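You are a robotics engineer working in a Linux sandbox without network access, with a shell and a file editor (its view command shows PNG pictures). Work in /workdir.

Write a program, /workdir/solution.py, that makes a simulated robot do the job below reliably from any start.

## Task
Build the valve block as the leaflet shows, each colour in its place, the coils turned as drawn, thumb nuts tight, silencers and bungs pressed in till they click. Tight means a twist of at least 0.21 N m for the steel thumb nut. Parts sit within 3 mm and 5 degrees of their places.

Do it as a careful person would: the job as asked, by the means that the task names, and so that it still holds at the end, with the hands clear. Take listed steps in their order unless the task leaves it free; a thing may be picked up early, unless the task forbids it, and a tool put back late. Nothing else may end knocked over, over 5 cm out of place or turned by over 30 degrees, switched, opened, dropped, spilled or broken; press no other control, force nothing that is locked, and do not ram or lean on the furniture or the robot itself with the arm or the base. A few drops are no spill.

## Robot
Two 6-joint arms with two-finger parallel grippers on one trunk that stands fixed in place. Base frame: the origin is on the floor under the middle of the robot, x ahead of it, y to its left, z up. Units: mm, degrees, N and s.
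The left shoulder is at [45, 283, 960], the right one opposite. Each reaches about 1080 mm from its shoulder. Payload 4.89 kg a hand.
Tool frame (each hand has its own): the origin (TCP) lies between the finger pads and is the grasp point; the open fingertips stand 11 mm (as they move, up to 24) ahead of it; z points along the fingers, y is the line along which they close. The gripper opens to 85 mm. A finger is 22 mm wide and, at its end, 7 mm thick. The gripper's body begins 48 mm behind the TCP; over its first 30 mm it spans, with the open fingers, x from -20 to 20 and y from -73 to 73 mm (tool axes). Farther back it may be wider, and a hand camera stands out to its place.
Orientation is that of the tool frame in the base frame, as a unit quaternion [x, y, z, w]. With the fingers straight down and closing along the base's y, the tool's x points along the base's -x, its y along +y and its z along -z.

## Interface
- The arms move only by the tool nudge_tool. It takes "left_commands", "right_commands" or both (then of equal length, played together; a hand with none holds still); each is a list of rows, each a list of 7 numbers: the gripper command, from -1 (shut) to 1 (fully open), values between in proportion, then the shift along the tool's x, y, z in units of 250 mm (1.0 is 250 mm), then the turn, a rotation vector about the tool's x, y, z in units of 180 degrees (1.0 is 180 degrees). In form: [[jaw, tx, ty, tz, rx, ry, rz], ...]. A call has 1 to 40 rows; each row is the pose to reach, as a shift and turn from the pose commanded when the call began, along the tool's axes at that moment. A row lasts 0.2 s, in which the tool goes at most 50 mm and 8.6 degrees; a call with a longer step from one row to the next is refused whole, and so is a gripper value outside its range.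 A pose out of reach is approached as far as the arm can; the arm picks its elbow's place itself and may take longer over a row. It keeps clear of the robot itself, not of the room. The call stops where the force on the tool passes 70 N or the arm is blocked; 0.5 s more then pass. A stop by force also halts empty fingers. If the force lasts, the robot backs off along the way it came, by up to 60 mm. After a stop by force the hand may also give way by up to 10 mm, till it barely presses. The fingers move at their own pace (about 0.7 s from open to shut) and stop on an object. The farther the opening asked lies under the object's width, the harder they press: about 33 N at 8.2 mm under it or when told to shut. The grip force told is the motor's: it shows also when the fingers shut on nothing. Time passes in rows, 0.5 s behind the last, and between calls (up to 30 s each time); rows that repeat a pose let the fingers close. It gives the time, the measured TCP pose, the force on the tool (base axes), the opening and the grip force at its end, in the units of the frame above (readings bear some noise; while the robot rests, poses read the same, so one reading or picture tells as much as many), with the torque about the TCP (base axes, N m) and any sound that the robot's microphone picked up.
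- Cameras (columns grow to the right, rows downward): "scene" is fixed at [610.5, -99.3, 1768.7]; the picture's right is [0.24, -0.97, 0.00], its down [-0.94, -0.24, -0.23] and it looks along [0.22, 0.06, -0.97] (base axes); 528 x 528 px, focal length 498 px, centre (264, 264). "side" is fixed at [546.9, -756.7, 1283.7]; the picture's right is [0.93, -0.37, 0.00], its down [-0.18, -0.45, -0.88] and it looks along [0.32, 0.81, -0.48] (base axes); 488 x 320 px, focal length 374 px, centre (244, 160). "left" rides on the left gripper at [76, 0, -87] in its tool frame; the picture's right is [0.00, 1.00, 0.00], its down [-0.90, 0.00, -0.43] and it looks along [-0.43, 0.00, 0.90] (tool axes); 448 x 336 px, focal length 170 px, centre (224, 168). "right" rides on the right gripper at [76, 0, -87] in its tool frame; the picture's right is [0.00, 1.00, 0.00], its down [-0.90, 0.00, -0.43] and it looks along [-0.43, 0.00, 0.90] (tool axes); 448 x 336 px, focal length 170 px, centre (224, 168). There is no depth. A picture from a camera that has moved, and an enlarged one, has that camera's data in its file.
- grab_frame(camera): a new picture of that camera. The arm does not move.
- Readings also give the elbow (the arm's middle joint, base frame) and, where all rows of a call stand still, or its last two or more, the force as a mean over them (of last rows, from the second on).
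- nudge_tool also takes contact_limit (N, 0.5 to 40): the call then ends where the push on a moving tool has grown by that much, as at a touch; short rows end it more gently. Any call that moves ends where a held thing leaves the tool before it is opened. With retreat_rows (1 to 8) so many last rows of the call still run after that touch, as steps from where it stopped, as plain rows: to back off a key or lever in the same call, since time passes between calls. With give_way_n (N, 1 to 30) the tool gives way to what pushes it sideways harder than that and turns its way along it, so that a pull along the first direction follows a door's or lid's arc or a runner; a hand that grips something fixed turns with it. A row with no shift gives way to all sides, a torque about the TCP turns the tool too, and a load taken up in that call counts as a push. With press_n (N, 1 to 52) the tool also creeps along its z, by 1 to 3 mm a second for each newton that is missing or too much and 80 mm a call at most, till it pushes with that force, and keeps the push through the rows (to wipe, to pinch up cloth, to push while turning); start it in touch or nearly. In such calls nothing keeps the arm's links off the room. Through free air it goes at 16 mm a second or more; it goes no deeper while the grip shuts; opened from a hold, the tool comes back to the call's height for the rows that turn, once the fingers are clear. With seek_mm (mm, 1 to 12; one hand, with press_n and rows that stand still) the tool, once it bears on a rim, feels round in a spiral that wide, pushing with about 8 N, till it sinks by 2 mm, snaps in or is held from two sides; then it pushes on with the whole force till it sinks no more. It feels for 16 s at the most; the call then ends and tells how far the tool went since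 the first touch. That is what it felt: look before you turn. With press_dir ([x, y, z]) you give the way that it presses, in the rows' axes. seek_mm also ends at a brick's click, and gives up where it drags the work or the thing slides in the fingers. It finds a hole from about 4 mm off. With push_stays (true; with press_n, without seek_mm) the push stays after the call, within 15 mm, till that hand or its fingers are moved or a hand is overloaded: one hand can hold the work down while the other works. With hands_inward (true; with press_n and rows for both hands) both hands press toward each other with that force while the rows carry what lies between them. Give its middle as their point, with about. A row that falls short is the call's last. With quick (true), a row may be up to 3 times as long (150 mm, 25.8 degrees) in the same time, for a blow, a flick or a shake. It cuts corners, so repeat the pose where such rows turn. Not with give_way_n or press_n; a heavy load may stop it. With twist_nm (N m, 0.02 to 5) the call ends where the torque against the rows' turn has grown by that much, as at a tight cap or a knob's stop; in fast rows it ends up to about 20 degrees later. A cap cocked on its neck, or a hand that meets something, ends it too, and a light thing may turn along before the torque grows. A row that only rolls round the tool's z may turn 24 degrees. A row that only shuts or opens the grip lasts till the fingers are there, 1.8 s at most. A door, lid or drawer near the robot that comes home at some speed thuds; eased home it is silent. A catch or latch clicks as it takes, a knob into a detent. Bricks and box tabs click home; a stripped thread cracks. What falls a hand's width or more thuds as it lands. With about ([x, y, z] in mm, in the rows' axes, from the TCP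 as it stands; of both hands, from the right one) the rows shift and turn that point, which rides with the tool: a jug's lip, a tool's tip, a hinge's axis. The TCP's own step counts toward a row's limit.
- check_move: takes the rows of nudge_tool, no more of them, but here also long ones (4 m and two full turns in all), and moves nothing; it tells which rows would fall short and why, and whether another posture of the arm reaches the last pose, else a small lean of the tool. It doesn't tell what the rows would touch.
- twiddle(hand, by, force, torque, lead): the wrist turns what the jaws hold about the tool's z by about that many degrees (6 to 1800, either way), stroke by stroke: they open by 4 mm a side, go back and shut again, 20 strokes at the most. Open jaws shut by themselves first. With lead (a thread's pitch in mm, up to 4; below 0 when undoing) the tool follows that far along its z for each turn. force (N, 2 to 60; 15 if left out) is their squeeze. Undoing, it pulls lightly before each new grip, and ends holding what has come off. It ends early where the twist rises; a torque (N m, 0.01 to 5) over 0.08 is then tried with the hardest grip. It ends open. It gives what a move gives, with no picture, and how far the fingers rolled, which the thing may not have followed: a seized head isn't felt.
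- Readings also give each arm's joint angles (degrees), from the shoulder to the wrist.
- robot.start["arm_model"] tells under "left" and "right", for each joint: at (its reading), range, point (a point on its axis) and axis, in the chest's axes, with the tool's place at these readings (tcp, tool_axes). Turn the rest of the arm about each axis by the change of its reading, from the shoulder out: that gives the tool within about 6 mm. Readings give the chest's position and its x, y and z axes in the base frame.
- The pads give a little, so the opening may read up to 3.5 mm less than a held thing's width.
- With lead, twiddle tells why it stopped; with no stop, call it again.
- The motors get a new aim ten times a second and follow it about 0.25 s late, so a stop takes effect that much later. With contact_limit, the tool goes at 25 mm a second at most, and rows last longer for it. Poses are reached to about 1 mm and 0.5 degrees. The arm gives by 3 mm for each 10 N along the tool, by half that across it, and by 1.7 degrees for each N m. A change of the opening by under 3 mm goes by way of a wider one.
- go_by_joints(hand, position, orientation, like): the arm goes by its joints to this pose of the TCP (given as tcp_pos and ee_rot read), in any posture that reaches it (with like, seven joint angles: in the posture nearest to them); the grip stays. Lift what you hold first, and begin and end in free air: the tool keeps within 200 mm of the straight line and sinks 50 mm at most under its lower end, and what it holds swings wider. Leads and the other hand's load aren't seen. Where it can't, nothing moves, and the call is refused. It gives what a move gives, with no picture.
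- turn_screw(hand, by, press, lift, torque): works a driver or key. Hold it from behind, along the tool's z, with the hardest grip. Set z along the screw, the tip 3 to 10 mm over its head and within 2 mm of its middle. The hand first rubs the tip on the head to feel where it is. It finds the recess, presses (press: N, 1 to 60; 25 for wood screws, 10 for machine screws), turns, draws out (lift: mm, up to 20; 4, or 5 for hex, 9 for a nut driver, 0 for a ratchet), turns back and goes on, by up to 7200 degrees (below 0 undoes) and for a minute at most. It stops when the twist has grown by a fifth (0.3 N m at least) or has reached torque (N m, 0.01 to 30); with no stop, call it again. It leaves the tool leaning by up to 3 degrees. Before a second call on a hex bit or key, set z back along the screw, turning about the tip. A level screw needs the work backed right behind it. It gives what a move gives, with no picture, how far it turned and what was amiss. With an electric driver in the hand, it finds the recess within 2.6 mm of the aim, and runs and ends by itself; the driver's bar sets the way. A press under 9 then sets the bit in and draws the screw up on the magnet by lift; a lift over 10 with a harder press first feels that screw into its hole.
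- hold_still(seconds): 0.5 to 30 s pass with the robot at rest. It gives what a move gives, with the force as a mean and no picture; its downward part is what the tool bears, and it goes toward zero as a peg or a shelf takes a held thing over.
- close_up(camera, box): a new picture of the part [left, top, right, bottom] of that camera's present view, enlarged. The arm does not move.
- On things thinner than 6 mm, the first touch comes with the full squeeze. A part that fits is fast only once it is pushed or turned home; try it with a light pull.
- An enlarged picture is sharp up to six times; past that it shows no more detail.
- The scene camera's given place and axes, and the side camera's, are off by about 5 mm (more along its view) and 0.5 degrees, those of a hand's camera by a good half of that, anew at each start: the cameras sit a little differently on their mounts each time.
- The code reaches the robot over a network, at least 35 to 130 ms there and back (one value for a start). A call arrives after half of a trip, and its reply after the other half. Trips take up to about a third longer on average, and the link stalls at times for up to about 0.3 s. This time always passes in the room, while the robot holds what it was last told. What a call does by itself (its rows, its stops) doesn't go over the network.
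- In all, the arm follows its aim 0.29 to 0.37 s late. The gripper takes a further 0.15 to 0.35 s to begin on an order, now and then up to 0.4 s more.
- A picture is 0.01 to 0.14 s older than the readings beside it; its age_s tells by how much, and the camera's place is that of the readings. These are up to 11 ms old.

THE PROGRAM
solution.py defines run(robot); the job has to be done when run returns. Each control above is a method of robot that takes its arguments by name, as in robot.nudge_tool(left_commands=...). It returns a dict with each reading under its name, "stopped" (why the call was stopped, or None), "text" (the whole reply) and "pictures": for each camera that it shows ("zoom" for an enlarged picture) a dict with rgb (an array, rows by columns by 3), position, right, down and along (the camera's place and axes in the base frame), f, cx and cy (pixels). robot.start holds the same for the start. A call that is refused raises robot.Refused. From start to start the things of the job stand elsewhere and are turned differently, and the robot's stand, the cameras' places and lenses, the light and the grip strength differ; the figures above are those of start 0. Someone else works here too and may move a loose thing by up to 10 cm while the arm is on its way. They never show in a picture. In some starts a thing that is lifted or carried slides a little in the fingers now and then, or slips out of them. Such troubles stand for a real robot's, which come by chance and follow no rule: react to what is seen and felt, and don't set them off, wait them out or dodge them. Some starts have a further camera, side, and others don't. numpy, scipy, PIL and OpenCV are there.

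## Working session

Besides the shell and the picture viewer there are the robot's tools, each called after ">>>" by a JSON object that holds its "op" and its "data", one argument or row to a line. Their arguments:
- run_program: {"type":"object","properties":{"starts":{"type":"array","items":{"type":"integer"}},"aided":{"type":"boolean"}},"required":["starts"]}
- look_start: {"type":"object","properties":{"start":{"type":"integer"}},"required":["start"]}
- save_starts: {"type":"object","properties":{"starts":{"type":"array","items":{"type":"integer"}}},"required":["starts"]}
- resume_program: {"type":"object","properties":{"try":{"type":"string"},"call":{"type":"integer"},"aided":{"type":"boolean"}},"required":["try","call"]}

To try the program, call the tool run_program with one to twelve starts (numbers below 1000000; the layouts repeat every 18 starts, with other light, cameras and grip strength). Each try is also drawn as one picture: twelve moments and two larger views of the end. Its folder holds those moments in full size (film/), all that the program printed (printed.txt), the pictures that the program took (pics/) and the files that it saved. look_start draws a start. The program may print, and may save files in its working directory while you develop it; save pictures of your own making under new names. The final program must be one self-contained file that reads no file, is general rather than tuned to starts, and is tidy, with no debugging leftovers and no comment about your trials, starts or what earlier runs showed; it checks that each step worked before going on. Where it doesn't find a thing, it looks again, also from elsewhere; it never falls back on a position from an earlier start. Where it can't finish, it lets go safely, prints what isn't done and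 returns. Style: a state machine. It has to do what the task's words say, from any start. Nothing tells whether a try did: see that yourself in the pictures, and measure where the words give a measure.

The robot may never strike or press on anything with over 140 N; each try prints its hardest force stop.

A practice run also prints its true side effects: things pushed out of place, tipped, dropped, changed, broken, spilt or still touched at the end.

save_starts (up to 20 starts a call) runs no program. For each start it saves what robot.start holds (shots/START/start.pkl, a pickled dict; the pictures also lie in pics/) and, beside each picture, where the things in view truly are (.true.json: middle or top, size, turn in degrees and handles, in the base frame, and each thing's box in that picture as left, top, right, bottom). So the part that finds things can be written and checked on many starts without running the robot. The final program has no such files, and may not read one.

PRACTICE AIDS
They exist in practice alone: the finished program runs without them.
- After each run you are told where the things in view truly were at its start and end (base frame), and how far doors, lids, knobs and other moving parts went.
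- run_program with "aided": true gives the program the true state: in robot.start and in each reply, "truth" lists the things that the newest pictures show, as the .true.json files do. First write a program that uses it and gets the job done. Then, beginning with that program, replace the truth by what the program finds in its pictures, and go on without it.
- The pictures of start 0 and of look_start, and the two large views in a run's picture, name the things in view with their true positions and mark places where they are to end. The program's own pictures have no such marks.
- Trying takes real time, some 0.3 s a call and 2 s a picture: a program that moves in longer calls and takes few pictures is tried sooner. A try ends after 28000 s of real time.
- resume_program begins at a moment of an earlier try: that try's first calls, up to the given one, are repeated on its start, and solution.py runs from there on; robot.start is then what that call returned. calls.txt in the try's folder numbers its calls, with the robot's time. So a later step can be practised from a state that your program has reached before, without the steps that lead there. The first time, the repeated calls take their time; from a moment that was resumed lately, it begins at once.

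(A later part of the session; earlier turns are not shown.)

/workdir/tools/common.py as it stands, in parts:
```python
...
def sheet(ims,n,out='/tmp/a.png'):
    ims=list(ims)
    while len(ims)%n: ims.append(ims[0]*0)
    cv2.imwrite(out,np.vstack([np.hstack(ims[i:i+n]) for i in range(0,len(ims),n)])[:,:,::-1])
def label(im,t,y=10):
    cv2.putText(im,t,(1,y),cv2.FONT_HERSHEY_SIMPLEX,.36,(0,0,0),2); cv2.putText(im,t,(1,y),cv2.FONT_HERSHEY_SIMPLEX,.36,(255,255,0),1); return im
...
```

>>> {"op": "run_program", "data": {
  "starts": [1008,2020,3030,4041,5053,6064,7066,8078,9089,10087,11089,12104]
}}

```text
start 1008: the program ran to its end; ended at 1418 s after 616 calls; force stops 0; side effects: none; picture: runs/024_start1008/film.png
truly, at the start (base frame, mm): red air valve middle [803.0, 288.0, 774.0], turned 169.0 degrees; solenoid coil middle [1007.0, -173.0, 753.0], turned -15.0 degrees; blue air valve middle [695.0, 83.0, 774.0], turned 166.0 degrees; solenoid coil middle [843.0, -190.0, 753.0], turned 70.0 degrees; blue air valve middle [1084.0, 219.0, 774.0], turned 22.0 degrees; solenoid coil middle [945.0, 63.0, 753.0], turned -61.0 degrees; green air valve middle [831.0, 198.0, 774.0], turned 146.0 degrees; solenoid coil middle [647.0, -210.0, 753.0], turned 122.0 degrees; yellow clamp bar middle [943.0, -240.0, 758.0], turned -90.0 degrees; steel thumb nut middle [881.0, -354.0, 747.0], turned -39.0 degrees; steel thumb nut middle [973.0, -9.0, 747.0], turned 99.0 degrees; bronze silencer middle [953.0, 319.0, 764.0], turned -90.0 degrees; bronze silencer middle [953.0, 273.0, 764.0], turned -90.0 degrees; orange port bung middle [953.0, 227.0, 758.0], turned -90.0 degrees; orange port bung middle [953.0, 181.0, 758.0], turned -90.0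 degrees
truly, at the end (base frame, mm): red air valve middle [833.0, 69.0, 804.0], turned -90.0 degrees; solenoid coil middle [846.0, -22.0, 813.0], turned -91.0 degrees; blue air valve middle [833.0, 23.0, 804.0], turned -90.0 degrees; solenoid coil middle [846.0, 23.0, 813.0], turned -90.0 degrees; blue air valve middle [833.0, -23.0, 804.0], turned -90.0 degrees; solenoid coil middle [846.0, -70.0, 813.0], turned -90.0 degrees; green air valve middle [833.0, -69.0, 804.0], turned -90.0 degrees; solenoid coil middle [846.0, 68.0, 813.0], turned -90.0 degrees; yellow clamp bar middle [840.0, -1.0, 830.0], turned -90.0 degrees; steel thumb nut middle [840.0, 106.0, 842.0], turned -140.0 degrees; steel thumb nut middle [840.0, -106.0, 842.0], turned 67.0 degrees; bronze silencer middle [780.0, -78.0, 779.0], turned -60.0 degrees; bronze silencer middle [780.0, 78.0, 779.0], turned -76.0 degrees; orange port bung middle [780.0, -26.0, 772.0], turned -47.0 degrees; orange port bung middle [780.0, 26.0, 772.0], turned -47.0 degrees
Fitted: red valve
Fitted: blue valve
Fitted: blue valve
Fitted: green valve
Fitted: coil
Fitted: coil
Fitted: coil
CARRY: the left arm stopped short: stopped in row 3 (left hand): the held thing left the tool; the commanded pose is now the measured one
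Fitted: coil
Fitted: clamp bar
CARRY: the left arm stopped short: stopped in row 12 (left hand): the held thing left the tool; the commanded pose is now the measured one
Fitted: thumb nut
GRASP: the thumb nut is not in the fingers
CARRY: the right arm stopped short: stopped in row 8 (right hand): the held thing left the tool; the commanded pose is now the measured one
Fitted: thumb nut
Fitted: silencer
Fitted: silencer
Fitted: bung
Fitted: bung
The valve block is built.

start 2020: the program ran to its end; ended at 1213 s after 504 calls; force stops 0; side effects: none; picture: runs/024_start2020/film.png
truly, at the start (base frame, mm): red air valve middle [847.0, 318.0, 774.0], turned -141.0 degrees; solenoid coil middle [657.0, 45.0, 753.0], turned -100.0 degrees; blue air valve middle [981.0, 40.0, 774.0], turned 24.0 degrees; solenoid coil middle [733.0, 88.0, 753.0], turned -106.0 degrees; blue air valve middle [996.0, -61.0, 774.0], turned 105.0 degrees; solenoid coil middle [847.0, 194.0, 753.0], turned 1.0 degrees; green air valve middle [684.0, 198.0, 774.0], turned 97.0 degrees; solenoid coil middle [754.0, -213.0, 753.0], turned 3.0 degrees; yellow clamp bar middle [943.0, -240.0, 758.0], turned -90.0 degrees; steel thumb nut middle [1001.0, -301.0, 747.0], turned 159.0 degrees; steel thumb nut middle [831.0, -241.0, 747.0], turned -54.0 degrees; bronze silencer middle [953.0, 319.0, 764.0], turned -90.0 degrees; bronze silencer middle [953.0, 273.0, 764.0], turned -90.0 degrees; orange port bung middle [953.0, 227.0, 758.0], turned -90.0 degrees; orange port bung middle [953.0, 181.0, 758.0], turned -90.0 degrees
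truly, at the end (base frame, mm): red air valve middle [833.0, 69.0, 804.0], turned -90.0 degrees; solenoid coil middle [846.0, 70.0, 813.0], turned -90.0 degrees; blue air valve middle [833.0, 23.0, 804.0], turned -89.0 degrees; solenoid coil middle [846.0, -69.0, 813.0], turned -90.0 degrees; blue air valve middle [833.0, -23.0, 804.0], turned -90.0 degrees; solenoid coil middle [846.0, 23.0, 813.0], turned -90.0 degrees; green air valve middle [833.0, -69.0, 804.0], turned -90.0 degrees; solenoid coil middle [846.0, -23.0, 813.0], turned -91.0 degrees; yellow clamp bar middle [840.0, 1.0, 830.0], turned -90.0 degrees; steel thumb nut middle [840.0, -106.0, 842.0], turned -90.0 degrees; steel thumb nut middle [840.0, 106.0, 842.0], turned -83.0 degrees; bronze silencer middle [780.0, -78.0, 779.0], turned -46.0 degrees; bronze silencer middle [780.0, 78.0, 779.0], turned -105.0 degrees; orange port bung middle [780.0, 26.0, 772.0], turned -106.0 degrees; orange port bung middle [780.0, -26.0, 772.0], turned -75.0 degrees
Fitted: red valve
Fitted: blue valve
Fitted: blue valve
Fitted: green valve
Fitted: coil
Fitted: coil
Fitted: coil
Fitted: coil
Fitted: clamp bar
Fitted: thumb nut
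Fitted: thumb nut
Fitted: silencer
Fitted: silencer
Fitted: bung
Fitted: bung
The valve block is built.

start 3030: the program ran to its end; ended at 1118 s after 462 calls; force stops 0; side effects: none; picture: runs/024_start3030/film.png
truly, at the start (base frame, mm): red air valve middle [806.0, 386.0, 774.0], turned -1.0 degrees; solenoid coil middle [796.0, -209.0, 753.0], turned 7.0 degrees; blue air valve middle [686.0, 87.0, 774.0], turned 125.0 degrees; solenoid coil middle [682.0, -199.0, 753.0], turned 2.0 degrees; blue air valve middle [921.0, -18.0, 774.0], turned 61.0 degrees; solenoid coil middle [829.0, -275.0, 753.0], turned 37.0 degrees; green air valve middle [713.0, -135.0, 774.0], turned 172.0 degrees; solenoid coil middle [898.0, -305.0, 753.0], turned -14.0 degrees; yellow clamp bar middle [943.0, -240.0, 758.0], turned -90.0 degrees; steel thumb nut middle [964.0, -426.0, 747.0], turned 50.0 degrees; steel thumb nut middle [1022.0, -221.0, 747.0], turned -42.0 degrees; bronze silencer middle [953.0, 319.0, 764.0], turned -90.0 degrees; bronze silencer middle [953.0, 273.0, 764.0], turned -90.0 degrees; orange port bung middle [953.0, 227.0, 758.0], turned -90.0 degrees; orange port bung middle [953.0, 181.0, 758.0], turned -90.0 degrees
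truly, at the end (base frame, mm): red air valve middle [833.0, 69.0, 804.0], turned -90.0 degrees; solenoid coil middle [846.0, -23.0, 813.0], turned -90.0 degrees; blue air valve middle [833.0, 23.0, 804.0], turned -91.0 degrees; solenoid coil middle [846.0, 68.0, 813.0], turned -90.0 degrees; blue air valve middle [833.0, -23.0, 804.0], turned -90.0 degrees; solenoid coil middle [845.0, 23.0, 813.0], turned -90.0 degrees; green air valve middle [833.0, -69.0, 804.0], turned -90.0 degrees; solenoid coil middle [846.0, -69.0, 813.0], turned -90.0 degrees; yellow clamp bar middle [840.0, 1.0, 830.0], turned -90.0 degrees; steel thumb nut middle [840.0, 106.0, 842.0], turned 84.0 degrees; steel thumb nut middle [840.0, -106.0, 842.0], turned -156.0 degrees; bronze silencer middle [781.0, -78.0, 779.0], turned 150.0 degrees; bronze silencer middle [780.0, 78.0, 779.0], turned -75.0 degrees; orange port bung middle [780.0, -26.0, 772.0], turned -30.0 degrees; orange port bung middle [780.0, 26.0, 772.0], turned -44.0 degrees
Fitted: red valve
Fitted: blue valve
Fitted: blue valve
Fitted: green valve
Fitted: coil
Fitted: coil
Fitted: coil
Fitted: coil
Fitted: clamp bar
Fitted: thumb nut
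Fitted: thumb nut
Fitted: silencer
Fitted: silencer
Fitted: bung
Fitted: bung
The valve block is built.

start 4041: the program ran to its end; ended at 1280 s after 563 calls; force stops 0; side effects: none; picture: runs/024_start4041/film.png
truly, at the start (base frame, mm): red air valve middle [1067.0, 251.0, 774.0], turned -118.0 degrees; solenoid coil middle [732.0, -358.0, 753.0], turned -2.0 degrees; blue air valve middle [759.0, 288.0, 774.0], turned -165.0 degrees; solenoid coil middle [936.0, 66.0, 753.0], turned 121.0 degrees; blue air valve middle [692.0, 66.0, 774.0], turned -110.0 degrees; solenoid coil middle [790.0, -200.0, 753.0], turned 82.0 degrees; green air valve middle [760.0, 421.0, 774.0], turned 33.0 degrees; solenoid coil middle [874.0, -441.0, 753.0], turned 158.0 degrees; yellow clamp bar middle [943.0, -240.0, 758.0], turned -90.0 degrees; steel thumb nut middle [830.0, -336.0, 747.0], turned 61.0 degrees; steel thumb nut middle [814.0, -254.0, 747.0], turned -171.0 degrees; bronze silencer middle [953.0, 319.0, 764.0], turned -90.0 degrees; bronze silencer middle [953.0, 273.0, 764.0], turned -90.0 degrees; orange port bung middle [953.0, 227.0, 758.0], turned -90.0 degrees; orange port bung middle [953.0, 181.0, 758.0], turned -90.0 degrees
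truly, at the end (base frame, mm): red air valve middle [833.0, 69.0, 804.0], turned -89.0 degrees; solenoid coil middle [846.0, 24.0, 813.0], turned -90.0 degrees; blue air valve middle [833.0, -23.0, 804.0], turned -90.0 degrees; solenoid coil middle [846.0, -69.0, 813.0], turned -90.0 degrees; blue air valve middle [833.0, 23.0, 804.0], turned -90.0 degrees; solenoid coil middle [846.0, 69.0, 813.0], turned -90.0 degrees; green air valve middle [833.0, -69.0, 804.0], turned -90.0 degrees; solenoid coil middle [845.0, -23.0, 813.0], turned -90.0 degrees; yellow clamp bar middle [839.0, 1.0, 830.0], turned -90.0 degrees; steel thumb nut middle [840.0, 106.0, 842.0], turned -28.0 degrees; steel thumb nut middle [840.0, -106.0, 842.0], turned 46.0 degrees; bronze silencer middle [780.0, -78.0, 779.0], turned -15.0 degrees; bronze silencer middle [780.0, 78.0, 778.0], turned -15.0 degrees; orange port bung middle [780.0, -26.0, 772.0], turned -91.0 degrees; orange port bung middle [780.0, 26.0, 772.0], turned -63.0 degrees
Fitted: red valve
Fitted: blue valve
Fitted: blue valve
CARRY: the left arm stopped short: stopped in row 7 (left hand): the held thing left the tool; the commanded pose is now the measured one
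Fitted: green valve
CARRY: the right arm stopped short: stopped in row 3 (right hand): the held thing left the tool; the commanded pose is now the measured one
Fitted: coil
Fitted: coil
Fitted: coil
Fitted: coil
Fitted: clamp bar
Fitted: thumb nut
Fitted: thumb nut
Fitted: silencer
Fitted: silencer
Fitted: bung
Fitted: bung
The valve block is built.

start 5053: the program ran to its end; ended at 1125 s after 476 calls; force stops 0; side effects: none; picture: runs/024_start5053/film.png
truly, at the start (base frame, mm): red air valve middle [672.0, 143.0, 774.0], turned -68.0 degrees; solenoid coil middle [707.0, -191.0, 753.0], turned -158.0 degrees; blue air valve middle [748.0, 182.0, 774.0], turned 140.0 degrees; solenoid coil middle [996.0, -29.0, 753.0], turned 104.0 degrees; blue air valve middle [924.0, 10.0, 774.0], turned -148.0 degrees; solenoid coil middle [849.0, -196.0, 753.0], turned -50.0 degrees; green air valve middle [801.0, 252.0, 774.0], turned 94.0 degrees; solenoid coil middle [782.0, -210.0, 753.0], turned 138.0 degrees; yellow clamp bar middle [943.0, -240.0, 758.0], turned -90.0 degrees; steel thumb nut middle [686.0, -105.0, 747.0], turned 92.0 degrees; steel thumb nut middle [990.0, -320.0, 747.0], turned 174.0 degrees; bronze silencer middle [953.0, 319.0, 764.0], turned -90.0 degrees; bronze silencer middle [953.0, 273.0, 764.0], turned -90.0 degrees; orange port bung middle [953.0, 227.0, 758.0], turned -90.0 degrees; orange port bung middle [953.0, 181.0, 758.0], turned -90.0 degrees
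truly, at the end (base frame, mm): red air valve middle [833.0, 69.0, 804.0], turned -90.0 degrees; solenoid coil middle [846.0, 68.0, 813.0], turned -90.0 degrees; blue air valve middle [833.0, 23.0, 804.0], turned -90.0 degrees; solenoid coil middle [846.0, -24.0, 813.0], turned -90.0 degrees; blue air valve middle [833.0, -23.0, 804.0], turned -90.0 degrees; solenoid coil middle [847.0, -68.0, 813.0], turned -90.0 degrees; green air valve middle [833.0, -69.0, 804.0], turned -90.0 degrees; solenoid coil middle [846.0, 22.0, 813.0], turned -89.0 degrees; yellow clamp bar middle [840.0, 1.0, 830.0], turned -90.0 degrees; steel thumb nut middle [840.0, 106.0, 842.0], turned 21.0 degrees; steel thumb nut middle [840.0, -106.0, 842.0], turned -136.0 degrees; bronze silencer middle [780.0, -78.0, 779.0], turned -135.0 degrees; bronze silencer middle [781.0, 78.0, 779.0], turned -45.0 degrees; orange port bung middle [780.0, 26.0, 772.0], turned -60.0 degrees; orange port bung middle [780.0, -26.0, 772.0], turned -76.0 degrees
Fitted: red valve
Fitted: blue valve
Fitted: blue valve
Fitted: green valve
Fitted: coil
Fitted: coil
Fitted: coil
Fitted: coil
Fitted: clamp bar
Fitted: thumb nut
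Fitted: thumb nut
Fitted: silencer
Fitted: silencer
Fitted: bung
Fitted: bung
The valve block is built.

start 6064: the program ran to its end; ended at 1228 s after 508 calls; force stops 0; side effects: none; picture: runs/024_start6064/film.png
truly, at the start (base frame, mm): red air valve middle [704.0, 32.0, 774.0], turned 145.0 degrees; solenoid coil middle [1018.0, -153.0, 753.0], turned -12.0 degrees; blue air valve middle [911.0, -76.0, 774.0], turned 21.0 degrees; solenoid coil middle [645.0, -93.0, 753.0], turned 8.0 degrees; blue air valve middle [991.0, -32.0, 774.0], turned -103.0 degrees; solenoid coil middle [907.0, 118.0, 753.0], turned 67.0 degrees; green air valve middle [887.0, 225.0, 774.0], turned 170.0 degrees; solenoid coil middle [734.0, -150.0, 753.0], turned 130.0 degrees; yellow clamp bar middle [943.0, -240.0, 758.0], turned -90.0 degrees; steel thumb nut middle [785.0, -289.0, 747.0], turned 110.0 degrees; steel thumb nut middle [724.0, -226.0, 747.0], turned 86.0 degrees; bronze silencer middle [953.0, 319.0, 764.0], turned -90.0 degrees; bronze silencer middle [953.0, 273.0, 764.0], turned -90.0 degrees; orange port bung middle [953.0, 227.0, 758.0], turned -90.0 degrees; orange port bung middle [953.0, 181.0, 758.0], turned -90.0 degrees
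truly, at the end (base frame, mm): red air valve middle [833.0, 69.0, 804.0], turned -90.0 degrees; solenoid coil middle [846.0, -69.0, 813.0], turned -89.0 degrees; blue air valve middle [833.0, 23.0, 804.0], turned -90.0 degrees; solenoid coil middle [846.0, 70.0, 813.0], turned -91.0 degrees; blue air valve middle [833.0, -23.0, 804.0], turned -90.0 degrees; solenoid coil middle [846.0, 24.0, 813.0], turned -90.0 degrees; green air valve middle [833.0, -69.0, 804.0], turned -90.0 degrees; solenoid coil middle [846.0, -22.0, 813.0], turned -90.0 degrees; yellow clamp bar middle [840.0, 1.0, 830.0], turned -90.0 degrees; steel thumb nut middle [840.0, 106.0, 842.0], turned 9.0 degrees; steel thumb nut middle [840.0, -106.0, 842.0], turned 122.0 degrees; bronze silencer middle [780.0, -78.0, 779.0], turned -59.0 degrees; bronze silencer middle [780.0, 78.0, 779.0], turned -105.0 degrees; orange port bung middle [780.0, -26.0, 772.0], turned -61.0 degrees; orange port bung middle [780.0, 26.0, 772.0], turned -45.0 degrees
Fitted: red valve
Fitted: blue valve
Fitted: blue valve
Fitted: green valve
CARRY: the left arm stopped short: stopped in row 9 (left hand): the held thing left the tool; the commanded pose is now the measured one
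Fitted: coil
Fitted: coil
Fitted: coil
Fitted: coil
Fitted: clamp bar
Fitted: thumb nut
Fitted: thumb nut
Fitted: silencer
Fitted: silencer
Fitted: bung
Fitted: bung
The valve block is built.

start 7066: the program ran to its end; ended at 1104 s after 441 calls; force stops 0; side effects: none; picture: runs/024_start7066/film.png
truly, at the start (base frame, mm): red air valve middle [551.0, 155.0, 774.0], turned 122.0 degrees; solenoid coil middle [904.0, -485.0, 753.0], turned -124.0 degrees; blue air valve middle [626.0, -90.0, 774.0], turned 74.0 degrees; solenoid coil middle [755.0, -402.0, 753.0], turned -90.0 degrees; blue air valve middle [561.0, -12.0, 774.0], turned -93.0 degrees; solenoid coil middle [1046.0, -392.0, 753.0], turned -104.0 degrees; green air valve middle [856.0, -76.0, 774.0], turned 22.0 degrees; solenoid coil middle [736.0, -289.0, 753.0], turned 37.0 degrees; yellow clamp bar middle [1049.0, -281.0, 758.0], turned -45.0 degrees; steel thumb nut middle [946.0, -106.0, 747.0], turned -54.0 degrees; steel thumb nut middle [956.0, -541.0, 747.0], turned -65.0 degrees; bronze silencer middle [660.0, 122.0, 764.0], turned -45.0 degrees; bronze silencer middle [693.0, 89.0, 764.0], turned -45.0 degrees; orange port bung middle [725.0, 57.0, 758.0], turned -45.0 degrees; orange port bung middle [758.0, 24.0, 758.0], turned -45.0 degrees; valve block leaflet middle [948.0, 108.0, 873.0], turned -42.0 degrees
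truly, at the end (base frame, mm): red air valve middle [752.0, -140.0, 804.0], turned -45.0 degrees; solenoid coil middle [827.0, -196.0, 813.0], turned -45.0 degrees; blue air valve middle [785.0, -172.0, 804.0], turned -45.0 degrees; solenoid coil middle [761.0, -131.0, 813.0], turned -46.0 degrees; blue air valve middle [818.0, -205.0, 804.0], turned -45.0 degrees; solenoid coil middle [859.0, -228.0, 813.0], turned -45.0 degrees; green air valve middle [850.0, -237.0, 804.0], turned -45.0 degrees; solenoid coil middle [794.0, -163.0, 813.0], turned -45.0 degrees; yellow clamp bar middle [807.0, -184.0, 830.0], turned -45.0 degrees; steel thumb nut middle [881.0, -259.0, 842.0], turned 41.0 degrees; steel thumb nut middle [731.0, -109.0, 842.0], turned -164.0 degrees; bronze silencer middle [819.0, -281.0, 779.0], turned 30.0 degrees; bronze silencer middle [709.0, -171.0, 778.0], turned -90.0 degrees; orange port bung middle [782.0, -245.0, 772.0], turned -105.0 degrees; orange port bung middle [745.0, -208.0, 772.0], turned -120.0 degrees
Fitted: red valve
Fitted: blue valve
Fitted: blue valve
Fitted: green valve
Fitted: coil
Fitted: coil
Fitted: coil
Fitted: coil
Fitted: clamp bar
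Fitted: thumb nut
Fitted: thumb nut
Fitted: silencer
Fitted: silencer
Fitted: bung
Fitted: bung
The valve block is built.

start 8078: the program ran to its end; ended at 1204 s after 498 calls; force stops 0; side effects: none; picture: runs/024_start8078/film.png
truly, at the start (base frame, mm): red air valve middle [587.0, -153.0, 774.0], turned 78.0 degrees; solenoid coil middle [1112.0, -218.0, 753.0], turned -42.0 degrees; blue air valve middle [838.0, -87.0, 774.0], turned 93.0 degrees; solenoid coil middle [746.0, -333.0, 753.0], turned -41.0 degrees; blue air valve middle [678.0, -266.0, 774.0], turned 24.0 degrees; solenoid coil middle [877.0, -426.0, 753.0], turned 178.0 degrees; green air valve middle [766.0, 234.0, 774.0], turned -99.0 degrees; solenoid coil middle [957.0, -328.0, 753.0], turned -129.0 degrees; yellow clamp bar middle [1049.0, -281.0, 758.0], turned -45.0 degrees; steel thumb nut middle [905.0, -181.0, 747.0], turned 111.0 degrees; steel thumb nut middle [976.0, -486.0, 747.0], turned -91.0 degrees; bronze silencer middle [660.0, 122.0, 764.0], turned -45.0 degrees; bronze silencer middle [693.0, 89.0, 764.0], turned -45.0 degrees; orange port bung middle [725.0, 57.0, 758.0], turned -45.0 degrees; orange port bung middle [758.0, 24.0, 758.0], turned -45.0 degrees
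truly, at the end (base frame, mm): red air valve middle [753.0, -140.0, 804.0], turned -45.0 degrees; solenoid coil middle [859.0, -228.0, 813.0], turned -45.0 degrees; blue air valve middle [785.0, -173.0, 804.0], turned -45.0 degrees; solenoid coil middle [762.0, -130.0, 813.0], turned -45.0 degrees; blue air valve middle [817.0, -205.0, 804.0], turned -45.0 degrees; solenoid coil middle [795.0, -164.0, 813.0], turned -45.0 degrees; green air valve middle [850.0, -237.0, 804.0], turned -45.0 degrees; solenoid coil middle [827.0, -196.0, 813.0], turned -45.0 degrees; yellow clamp bar middle [807.0, -184.0, 830.0], turned -45.0 degrees; steel thumb nut middle [731.0, -109.0, 842.0], turned 143.0 degrees; steel thumb nut middle [881.0, -259.0, 842.0], turned -140.0 degrees; bronze silencer middle [819.0, -281.0, 779.0], turned -44.0 degrees; bronze silencer middle [709.0, -171.0, 779.0], turned 44.0 degrees; orange port bung middle [745.0, -208.0, 772.0], turned 60.0 degrees; orange port bung middle [782.0, -245.0, 772.0], turned -106.0 degrees
Fitted: red valve
Fitted: blue valve
GRASP: the hand touched something on its way down to the blue valve
Fitted: blue valve
Fitted: green valve
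Fitted: coil
Fitted: coil
Fitted: coil
GRASP: the coil is not seen between the fingers
Fitted: coil
Fitted: clamp bar
Fitted: thumb nut
Fitted: thumb nut
Fitted: silencer
Fitted: silencer
Fitted: bung
Fitted: bung
The valve block is built.

start 9089: the program ran to its end; ended at 1065 s after 436 calls; force stops 0; side effects: none; picture: runs/024_start9089/film.png
truly, at the start (base frame, mm): red air valve middle [403.0, -28.0, 774.0], turned 50.0 degrees; solenoid coil middle [763.0, -436.0, 753.0], turned 144.0 degrees; blue air valve middle [769.0, -126.0, 774.0], turned -14.0 degrees; solenoid coil middle [841.0, -547.0, 753.0], turned 139.0 degrees; blue air valve middle [600.0, -334.0, 774.0], turned -157.0 degrees; solenoid coil middle [1083.0, -510.0, 753.0], turned -29.0 degrees; green air valve middle [757.0, 75.0, 774.0], turned 22.0 degrees; solenoid coil middle [940.0, -443.0, 753.0], turned 143.0 degrees; yellow clamp bar middle [978.0, -351.0, 758.0], turned -45.0 degrees; steel thumb nut middle [906.0, -184.0, 747.0], turned -32.0 degrees; steel thumb nut middle [889.0, -413.0, 747.0], turned -66.0 degrees; bronze silencer middle [590.0, 51.0, 764.0], turned -45.0 degrees; bronze silencer middle [622.0, 18.0, 764.0], turned -45.0 degrees; orange port bung middle [655.0, -14.0, 758.0], turned -45.0 degrees; orange port bung middle [687.0, -47.0, 758.0], turned -45.0 degrees
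truly, at the end (base frame, mm): red air valve middle [682.0, -211.0, 804.0], turned -45.0 degrees; solenoid coil middle [756.0, -267.0, 813.0], turned -45.0 degrees; blue air valve middle [714.0, -244.0, 804.0], turned -45.0 degrees; solenoid coil middle [691.0, -202.0, 813.0], turned -45.0 degrees; blue air valve middle [747.0, -276.0, 804.0], turned -45.0 degrees; solenoid coil middle [788.0, -299.0, 813.0], turned -45.0 degrees; green air valve middle [779.0, -308.0, 804.0], turned -45.0 degrees; solenoid coil middle [723.0, -235.0, 813.0], turned -44.0 degrees; yellow clamp bar middle [736.0, -255.0, 830.0], turned -45.0 degrees; steel thumb nut middle [660.0, -180.0, 842.0], turned -45.0 degrees; steel thumb nut middle [810.0, -330.0, 842.0], turned -151.0 degrees; bronze silencer middle [638.0, -242.0, 778.0], turned -15.0 degrees; bronze silencer middle [748.0, -352.0, 779.0], turned -120.0 degrees; orange port bung middle [711.0, -316.0, 772.0], turned 45.0 degrees; orange port bung middle [675.0, -279.0, 772.0], turned -15.0 degrees
Fitted: red valve
Fitted: blue valve
Fitted: blue valve
Fitted: green valve
Fitted: coil
Fitted: coil
Fitted: coil
Fitted: coil
Fitted: clamp bar
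Fitted: thumb nut
Fitted: thumb nut
Fitted: silencer
Fitted: silencer
Fitted: bung
Fitted: bung
The valve block is built.

start 10087: the program ran to its end; ended at 1349 s after 573 calls; force stops 1, the hardest at 70 N; side effects: none; picture: runs/024_start10087/film.png
truly, at the start (base frame, mm): red air valve middle [669.0, 342.0, 774.0], turned 178.0 degrees; solenoid coil middle [1042.0, 71.0, 753.0], turned -12.0 degrees; blue air valve middle [794.0, 7.0, 774.0], turned 143.0 degrees; solenoid coil middle [747.0, 359.0, 753.0], turned -162.0 degrees; blue air valve middle [814.0, 296.0, 774.0], turned -163.0 degrees; solenoid coil middle [751.0, 283.0, 753.0], turned -90.0 degrees; green air valve middle [691.0, 84.0, 774.0], turned -91.0 degrees; solenoid coil middle [893.0, 348.0, 753.0], turned 127.0 degrees; yellow clamp bar middle [990.0, 293.0, 758.0], turned 0.0 degrees; steel thumb nut middle [1067.0, 353.0, 747.0], turned -43.0 degrees; steel thumb nut middle [881.0, 71.0, 747.0], turned 2.0 degrees; bronze silencer middle [431.0, 303.0, 764.0], turned 0.0 degrees; bronze silencer middle [477.0, 303.0, 764.0], turned 0.0 degrees; orange port bung middle [523.0, 303.0, 758.0], turned 0.0 degrees; orange port bung middle [569.0, 303.0, 758.0], turned 0.0 degrees; valve block leaflet middle [749.0, 511.0, 873.0], turned 0.0 degrees
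truly, at the end (base frame, mm): red air valve middle [681.0, 183.0, 804.0], turned 0.0 degrees; solenoid coil middle [819.0, 196.0, 813.0], turned 0.0 degrees; blue air valve middle [727.0, 183.0, 804.0], turned 0.0 degrees; solenoid coil middle [773.0, 195.0, 813.0], turned -1.0 degrees; blue air valve middle [773.0, 182.0, 804.0], turned 0.0 degrees; solenoid coil middle [680.0, 196.0, 813.0], turned 0.0 degrees; green air valve middle [819.0, 182.0, 804.0], turned 0.0 degrees; solenoid coil middle [726.0, 196.0, 813.0], turned 0.0 degrees; yellow clamp bar middle [751.0, 189.0, 830.0], turned 0.0 degrees; steel thumb nut middle [856.0, 190.0, 842.0], turned -7.0 degrees; steel thumb nut middle [644.0, 190.0, 842.0], turned 79.0 degrees; bronze silencer middle [672.0, 130.0, 779.0], turned -105.0 degrees; bronze silencer middle [828.0, 130.0, 779.0], turned 164.0 degrees; orange port bung middle [724.0, 130.0, 772.0], turned -151.0 degrees; orange port bung middle [776.0, 130.0, 772.0], turned -150.0 degrees
Fitted: red valve
Fitted: blue valve
Fitted: blue valve
CARRY: the left arm stopped short: stopped in row 6 (left hand): the held thing left the tool; the commanded pose is now the measured one
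PUT_DOWN: the left arm stopped short: stopped in row 4 (left hand): the force on the tool passed its limit at 70 N (the readings are from after the stop); the commanded pose is now the measured one
Fitted: green valve
CARRY: the left arm stopped short: stopped in row 3 (left hand): the held thing left the tool; the commanded pose is now the measured one
Fitted: coil
Fitted: coil
CARRY: the left arm stopped short: stopped in row 8 (left hand): the held thing left the tool; the commanded pose is now the measured one
Fitted: coil
Fitted: coil
Fitted: clamp bar
Fitted: thumb nut
Fitted: thumb nut
Fitted: silencer
Fitted: silencer
Fitted: bung
Fitted: bung
The valve block is built.

start 11089: the program ran to its end; ended at 1190 s after 532 calls; force stops 0; side effects: none; picture: runs/024_start11089/film.png
truly, at the start (base frame, mm): red air valve middle [684.0, 83.0, 774.0], turned -153.0 degrees; solenoid coil middle [1001.0, -177.0, 753.0], turned -63.0 degrees; blue air valve middle [936.0, -14.0, 774.0], turned -97.0 degrees; solenoid coil middle [709.0, -89.0, 753.0], turned 129.0 degrees; blue air valve middle [822.0, 245.0, 774.0], turned 115.0 degrees; solenoid coil middle [1024.0, -345.0, 753.0], turned -38.0 degrees; green air valve middle [839.0, 170.0, 774.0], turned -117.0 degrees; solenoid coil middle [709.0, -288.0, 753.0], turned 60.0 degrees; yellow clamp bar middle [943.0, -290.0, 758.0], turned -90.0 degrees; steel thumb nut middle [829.0, -366.0, 747.0], turned 179.0 degrees; steel thumb nut middle [772.0, -428.0, 747.0], turned 91.0 degrees; bronze silencer middle [953.0, 269.0, 764.0], turned -90.0 degrees; bronze silencer middle [953.0, 223.0, 764.0], turned -90.0 degrees; orange port bung middle [953.0, 177.0, 758.0], turned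 -90.0 degrees; orange port bung middle [953.0, 131.0, 758.0], turned -90.0 degrees
truly, at the end (base frame, mm): red air valve middle [833.0, 19.0, 804.0], turned -90.0 degrees; solenoid coil middle [846.0, -118.0, 813.0], turned -90.0 degrees; blue air valve middle [833.0, -73.0, 804.0], turned -89.0 degrees; solenoid coil middle [846.0, 18.0, 813.0], turned -90.0 degrees; blue air valve middle [833.0, -27.0, 804.0], turned -89.0 degrees; solenoid coil middle [846.0, -72.0, 813.0], turned -90.0 degrees; green air valve middle [833.0, -119.0, 804.0], turned -90.0 degrees; solenoid coil middle [846.0, -26.0, 813.0], turned -90.0 degrees; yellow clamp bar middle [840.0, -50.0, 830.0], turned -90.0 degrees; steel thumb nut middle [840.0, 56.0, 842.0], turned 62.0 degrees; steel thumb nut middle [840.0, -156.0, 842.0], turned 95.0 degrees; bronze silencer middle [780.0, -128.0, 779.0], turned -45.0 degrees; bronze silencer middle [780.0, 28.0, 779.0], turned -30.0 degrees; orange port bung middle [780.0, -24.0, 772.0], turned -90.0 degrees; orange port bung middle [780.0, -76.0, 772.0], turned -91.0 degrees
Fitted: red valve
Fitted: blue valve
Fitted: blue valve
Fitted: green valve
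CARRY: the left arm stopped short: stopped in row 4 (left hand): the held thing left the tool; the commanded pose is now the measured one
Fitted: coil
Fitted: coil
Fitted: coil
Fitted: coil
CARRY: the right arm stopped short: stopped in row 3 (right hand): the held thing left the tool; the commanded pose is now the measured one
Fitted: clamp bar
Fitted: thumb nut
Fitted: thumb nut
Fitted: silencer
Fitted: silencer
Fitted: bung
Fitted: bung
The valve block is built.

start 12104: the program ran to its end; ended at 1059 s after 464 calls; force stops 0; side effects: none; picture: runs/024_start12104/film.png
truly, at the start (base frame, mm): red air valve middle [844.0, 320.0, 774.0], turned 136.0 degrees; solenoid coil middle [1002.0, -25.0, 753.0], turned 2.0 degrees; blue air valve middle [693.0, -170.0, 774.0], turned 102.0 degrees; solenoid coil middle [658.0, -362.0, 753.0], turned -112.0 degrees; blue air valve middle [710.0, -93.0, 774.0], turned 106.0 degrees; solenoid coil middle [761.0, -247.0, 753.0], turned -59.0 degrees; green air valve middle [721.0, 185.0, 774.0], turned -54.0 degrees; solenoid coil middle [837.0, -446.0, 753.0], turned 36.0 degrees; yellow clamp bar middle [943.0, -340.0, 758.0], turned -90.0 degrees; steel thumb nut middle [646.0, -292.0, 747.0], turned 82.0 degrees; steel thumb nut middle [763.0, -322.0, 747.0], turned 21.0 degrees; bronze silencer middle [953.0, 219.0, 764.0], turned -90.0 degrees; bronze silencer middle [953.0, 173.0, 764.0], turned -90.0 degrees; orange port bung middle [953.0, 127.0, 758.0], turned -90.0 degrees; orange port bung middle [953.0, 81.0, 758.0], turned -90.0 degrees
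truly, at the end (base frame, mm): red air valve middle [833.0, -31.0, 804.0], turned -90.0 degrees; solenoid coil middle [846.0, -169.0, 813.0], turned -91.0 degrees; blue air valve middle [833.0, -77.0, 804.0], turned -90.0 degrees; solenoid coil middle [846.0, -32.0, 813.0], turned -90.0 degrees; blue air valve middle [833.0, -123.0, 804.0], turned -90.0 degrees; solenoid coil middle [846.0, -123.0, 813.0], turned -90.0 degrees; green air valve middle [833.0, -169.0, 804.0], turned -90.0 degrees; solenoid coil middle [846.0, -76.0, 813.0], turned -91.0 degrees; yellow clamp bar middle [840.0, -99.0, 830.0], turned 90.0 degrees; steel thumb nut middle [840.0, 6.0, 842.0], turned -53.0 degrees; steel thumb nut middle [840.0, -206.0, 842.0], turned -62.0 degrees; bronze silencer middle [780.0, -22.0, 779.0], turned -90.0 degrees; bronze silencer middle [780.0, -178.0, 779.0], turned -105.0 degrees; orange port bung middle [780.0, -74.0, 772.0], turned -61.0 degrees; orange port bung middle [780.0, -126.0, 772.0], turned -90.0 degrees
Fitted: red valve
Fitted: blue valve
Fitted: blue valve
Fitted: green valve
Fitted: coil
Fitted: coil
Fitted: coil
Fitted: coil
Fitted: clamp bar
GRASP: the thumb nut is not in the fingers
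CARRY: the left arm stopped short: stopped in row 3 (left hand): the held thing left the tool; the commanded pose is now the measured one
Fitted: thumb nut
Fitted: thumb nut
Fitted: silencer
Fitted: silencer
Fitted: bung
Fitted: bung
The valve block is built.
```

```bash
cd /workdir; cp solution.py /tmp/final_024.py; cp -r src /tmp/src_024; ls runs/024_start10087; ls runs/024_start10087/pics | tr '\n' ' ' | cut -c1-2500; echo; grep -n -i -E 'left the tool|passed its limit' runs/024_start10087/calls.txt | cut -c1-260; head -c 700 runs/024_start10087/calls.txt
```

```text
calls.txt
film
film.png
pics
printed.txt
solution.py
000_left.json 000_left.png 000_right.json 000_right.png 000_scene.json 000_scene.png 000_side.json 000_side.png 002_left.json 002_left.png 004_right.json 004_right.png 005_scene.json 005_scene.png 006_side.json 006_side.png 010_scene.json 010_scene.png 011_zoom.json 011_zoom.png 012_scene.json 012_scene.png 017_zoom.json 017_zoom.png 021_zoom.json 021_zoom.png 025_zoom.json 025_zoom.png 028_zoom.json 028_zoom.png 036_zoom.json 036_zoom.png 040_zoom.json 040_zoom.png 045_zoom.json 045_zoom.png 049_zoom.json 049_zoom.png 054_zoom.json 054_zoom.png 055_zoom.json 055_zoom.png 056_scene.json 056_scene.png 057_zoom.json 057_zoom.png 058_zoom.json 058_zoom.png 059_zoom.json 059_zoom.png 061_zoom.json 061_zoom.png 066_zoom.json 066_zoom.png 072_zoom.json 072_zoom.png 077_zoom.json 077_zoom.png 089_zoom.json 089_zoom.png 094_zoom.json 094_zoom.png 099_zoom.json 099_zoom.png 101_zoom.json 101_zoom.png 103_zoom.json 103_zoom.png 111_zoom.json 111_zoom.png 121_zoom.json 121_zoom.png 126_zoom.json 126_zoom.png 132_zoom.json 132_zoom.png 134_zoom.json 134_zoom.png 136_zoom.json 136_zoom.png 144_zoom.json 144_zoom.png 154_zoom.json 154_zoom.png 159_zoom.json 159_zoom.png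 165_zoom.json 165_zoom.png 167_zoom.json 167_zoom.png 169_zoom.json 169_zoom.png 171_zoom.json 171_zoom.png 179_zoom.json 179_zoom.png 184_zoom.json 184_zoom.png 189_zoom.json 189_zoom.png 194_zoom.json 194_zoom.png 201_zoom.json 201_zoom.png 210_zoom.json 210_zoom.png 214_zoom.json 214_zoom.png 219_zoom.json 219_zoom.png 221_zoom.json 221_zoom.png 223_zoom.json 223_zoom.png 225_zoom.json 225_zoom.png 229_zoom.json 229_zoom.png 231_zoom.json 231_zoom.png 241_zoom.json 241_zoom.png 247_zoom.json 247_zoom.png 251_zoom.json 251_zoom.png 260_zoom.json 260_zoom.png 264_zoom.json 264_zoom.png 270_zoom.json 270_zoom.png 275_zoom.json 275_zoom.png 280_zoom.json 280_zoom.png 284_zoom.json 284_zoom.png 286_zoom.json 286_zoom.png 293_zoom.json 293_zoom.png 299_zoom.json 299_zoom.png 303_zoom.json 303_zoom.png 309_zoom.json 309_zoom.png 311_zoom.json 311_zoom.png 318_zoom.json 318_zoom.png 323_zoom.json 323_zoom.png 328_zoom.json 328_zoom.png 336_zoom.json 336_zoom.png 342_zoom.json 342_zoom.png 347_zoom.json 347_zoom.png 353_zoom.json 353_zoom.png 357_zoom.json 357_zoom.png 362_zoom.json 362_zoom.png 364_zoom.json 364_zoom.png 372_zoom.json 372_zoom.png 377_zoom.json 377_zoom.png 381_zoom.json 381_zoom.png 387_zoom.json 387_zoom.png 396_zoom.json 396_zoom.png 400_zoom.json 400_zoom.png 406_zoom.json 406_zoom.png 40

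1 1.1 s hold_still
2 1.3 s grab_frame
3 2.5 s hold_still
4 2.7 s grab_frame
5 2.9 s grab_frame
6 3.1 s grab_frame
7 5.0 s nudge_tool
8 8.0 s nudge_tool
9 8.2 s grab_frame
10 11.5 s close_up
11 11.7 s grab_frame
12 18.6 s nudge_tool
13 19.7 s nudge_tool
14 20.7 s go_by_joints
15 20.8 s close_up
16 23.8 s nudge_tool
17 24.7 s go_by_joints
18 24.9 s close_up
19 28.1 s nudge_tool
20 29.0 s go_by_joints
21 29.2 s close_up
22 32.7 s nudge_tool
23 33.7 s go_by_joints
24 33.9 s close_up
25 39.6 s nudge_tool
26 40.5 s go_by_joints
27 45.3 s nudge_tool
28 47.2 s nudge_tool
29 48.2 s go_by_joints
30 48.3 s close_up
31 51.3 s nudge_tool
32 52.2 s go_by_joints
33 52.3 s close_up
34 57.1 s nudge_tool
35 5
```

```bash
cd /workdir && sed -n 140,225p runs/024_start10087/calls.txt | awk '{printf "%s:%s:%s ", $1,$2,substr($4,1,5)}'; echo; cat runs/024_start10087/pics/189_zoom.json | tr -d ' \n' | cut -c1-600; cat > /tmp/p2.py <<'EOF'
exec(open('/workdir/tools/common.py').read())
ims=[]
for n in (154,159,165,167,169,171,179,184,189,194,201,210,214,219,221,223):
    f=f'/workdir/runs/024_start10087/pics/{n:03d}_zoom'
    im=cv2.resize(cv2.imread(f+'.png')[:,:,::-1],(320,240)).copy(); d=json.load(open(f+'.json'))
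    ims.append(label(im,'%d %s'%(n,np.round(d['position']))))
sheet(ims,4)
EOF
python /tmp/p2.py
```

```text
140:256.8:nudge 141:256.9:close 142:258.3:nudge 143:258.5:close 144:260.7:nudge 145:262.7:nudge 146:264.4:nudge 147:265.8:nudge 148:267.5:nudge 149:268.4:nudge 150:268.6:close 151:271.1:nudge 152:274.4:nudge 153:275.4:go_by 154:276.9:nudge 155:277.1:close 156:279.4:nudge 157:284.2:nudge 158:286.1:nudge 159:286.2:close 160:289.4:nudge 161:291.1:hold_ 162:292.1:nudge 163:293.1:go_by 164:293.2:close 165:296.1:nudge 166:297.7:hold_ 167:299.3:nudge 168:300.4:nudge 169:301.3:go_by 170:301.5:close 171:304.5:nudge 172:305.4:go_by 173:306.6:nudge 174:307.8:nudge 175:309.5:nudge 176:311.3:nudge 177:313.4:nudge 178:313.6:close 179:317.4:nudge 180:322.1:nudge 181:324.2:nudge 182:324.4:close 183:326.6:nudge 184:329.9:nudge 185:330.9:go_by 186:331.0:close 187:334.5:nudge 188:334.7:close 189:337.6:nudge 190:337.7:close 191:339.1:nudge 192:339.2:close 193:340.6:nudge 194:342.6:nudge 195:343.9:nudge 196:344.1:close 197:345.5:nudge 198:345.6:close 199:347.0:nudge 200:350.6:nudge 201:352.3:nudge 202:354.2:nudge 203:356.0:nudge 204:357.8:nudge 205:359.5:nudge 206:360.5:nudge 207:360.6:close 208:366.8:nudge 209:370.6:nudge 210:371.5:go_by 211:373.0:nudge 212:373.2:close 213:375.5:nudge 214:380.1:nudge 215:382.1:nudge 216:382.2:close 217:384.5:nudge 218:385.6:nudge 219:387.3:hold_ 220:388.8:nudge 221:390.8:nudge 222:394.1:nudge 223:395.1:go_by 224:395.2:close 225:405.2:nudge 
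{"position":[692.1,160.6,853.0],"right":[0.9999,-0.0158,0.0003],"down":[-0.0143,-0.9029,0.4297],"along":[-0.0065,-0.4296,-0.9029],"f":343.5,"cx":230.3,"cy":91.5,"age_s":0.027}
```

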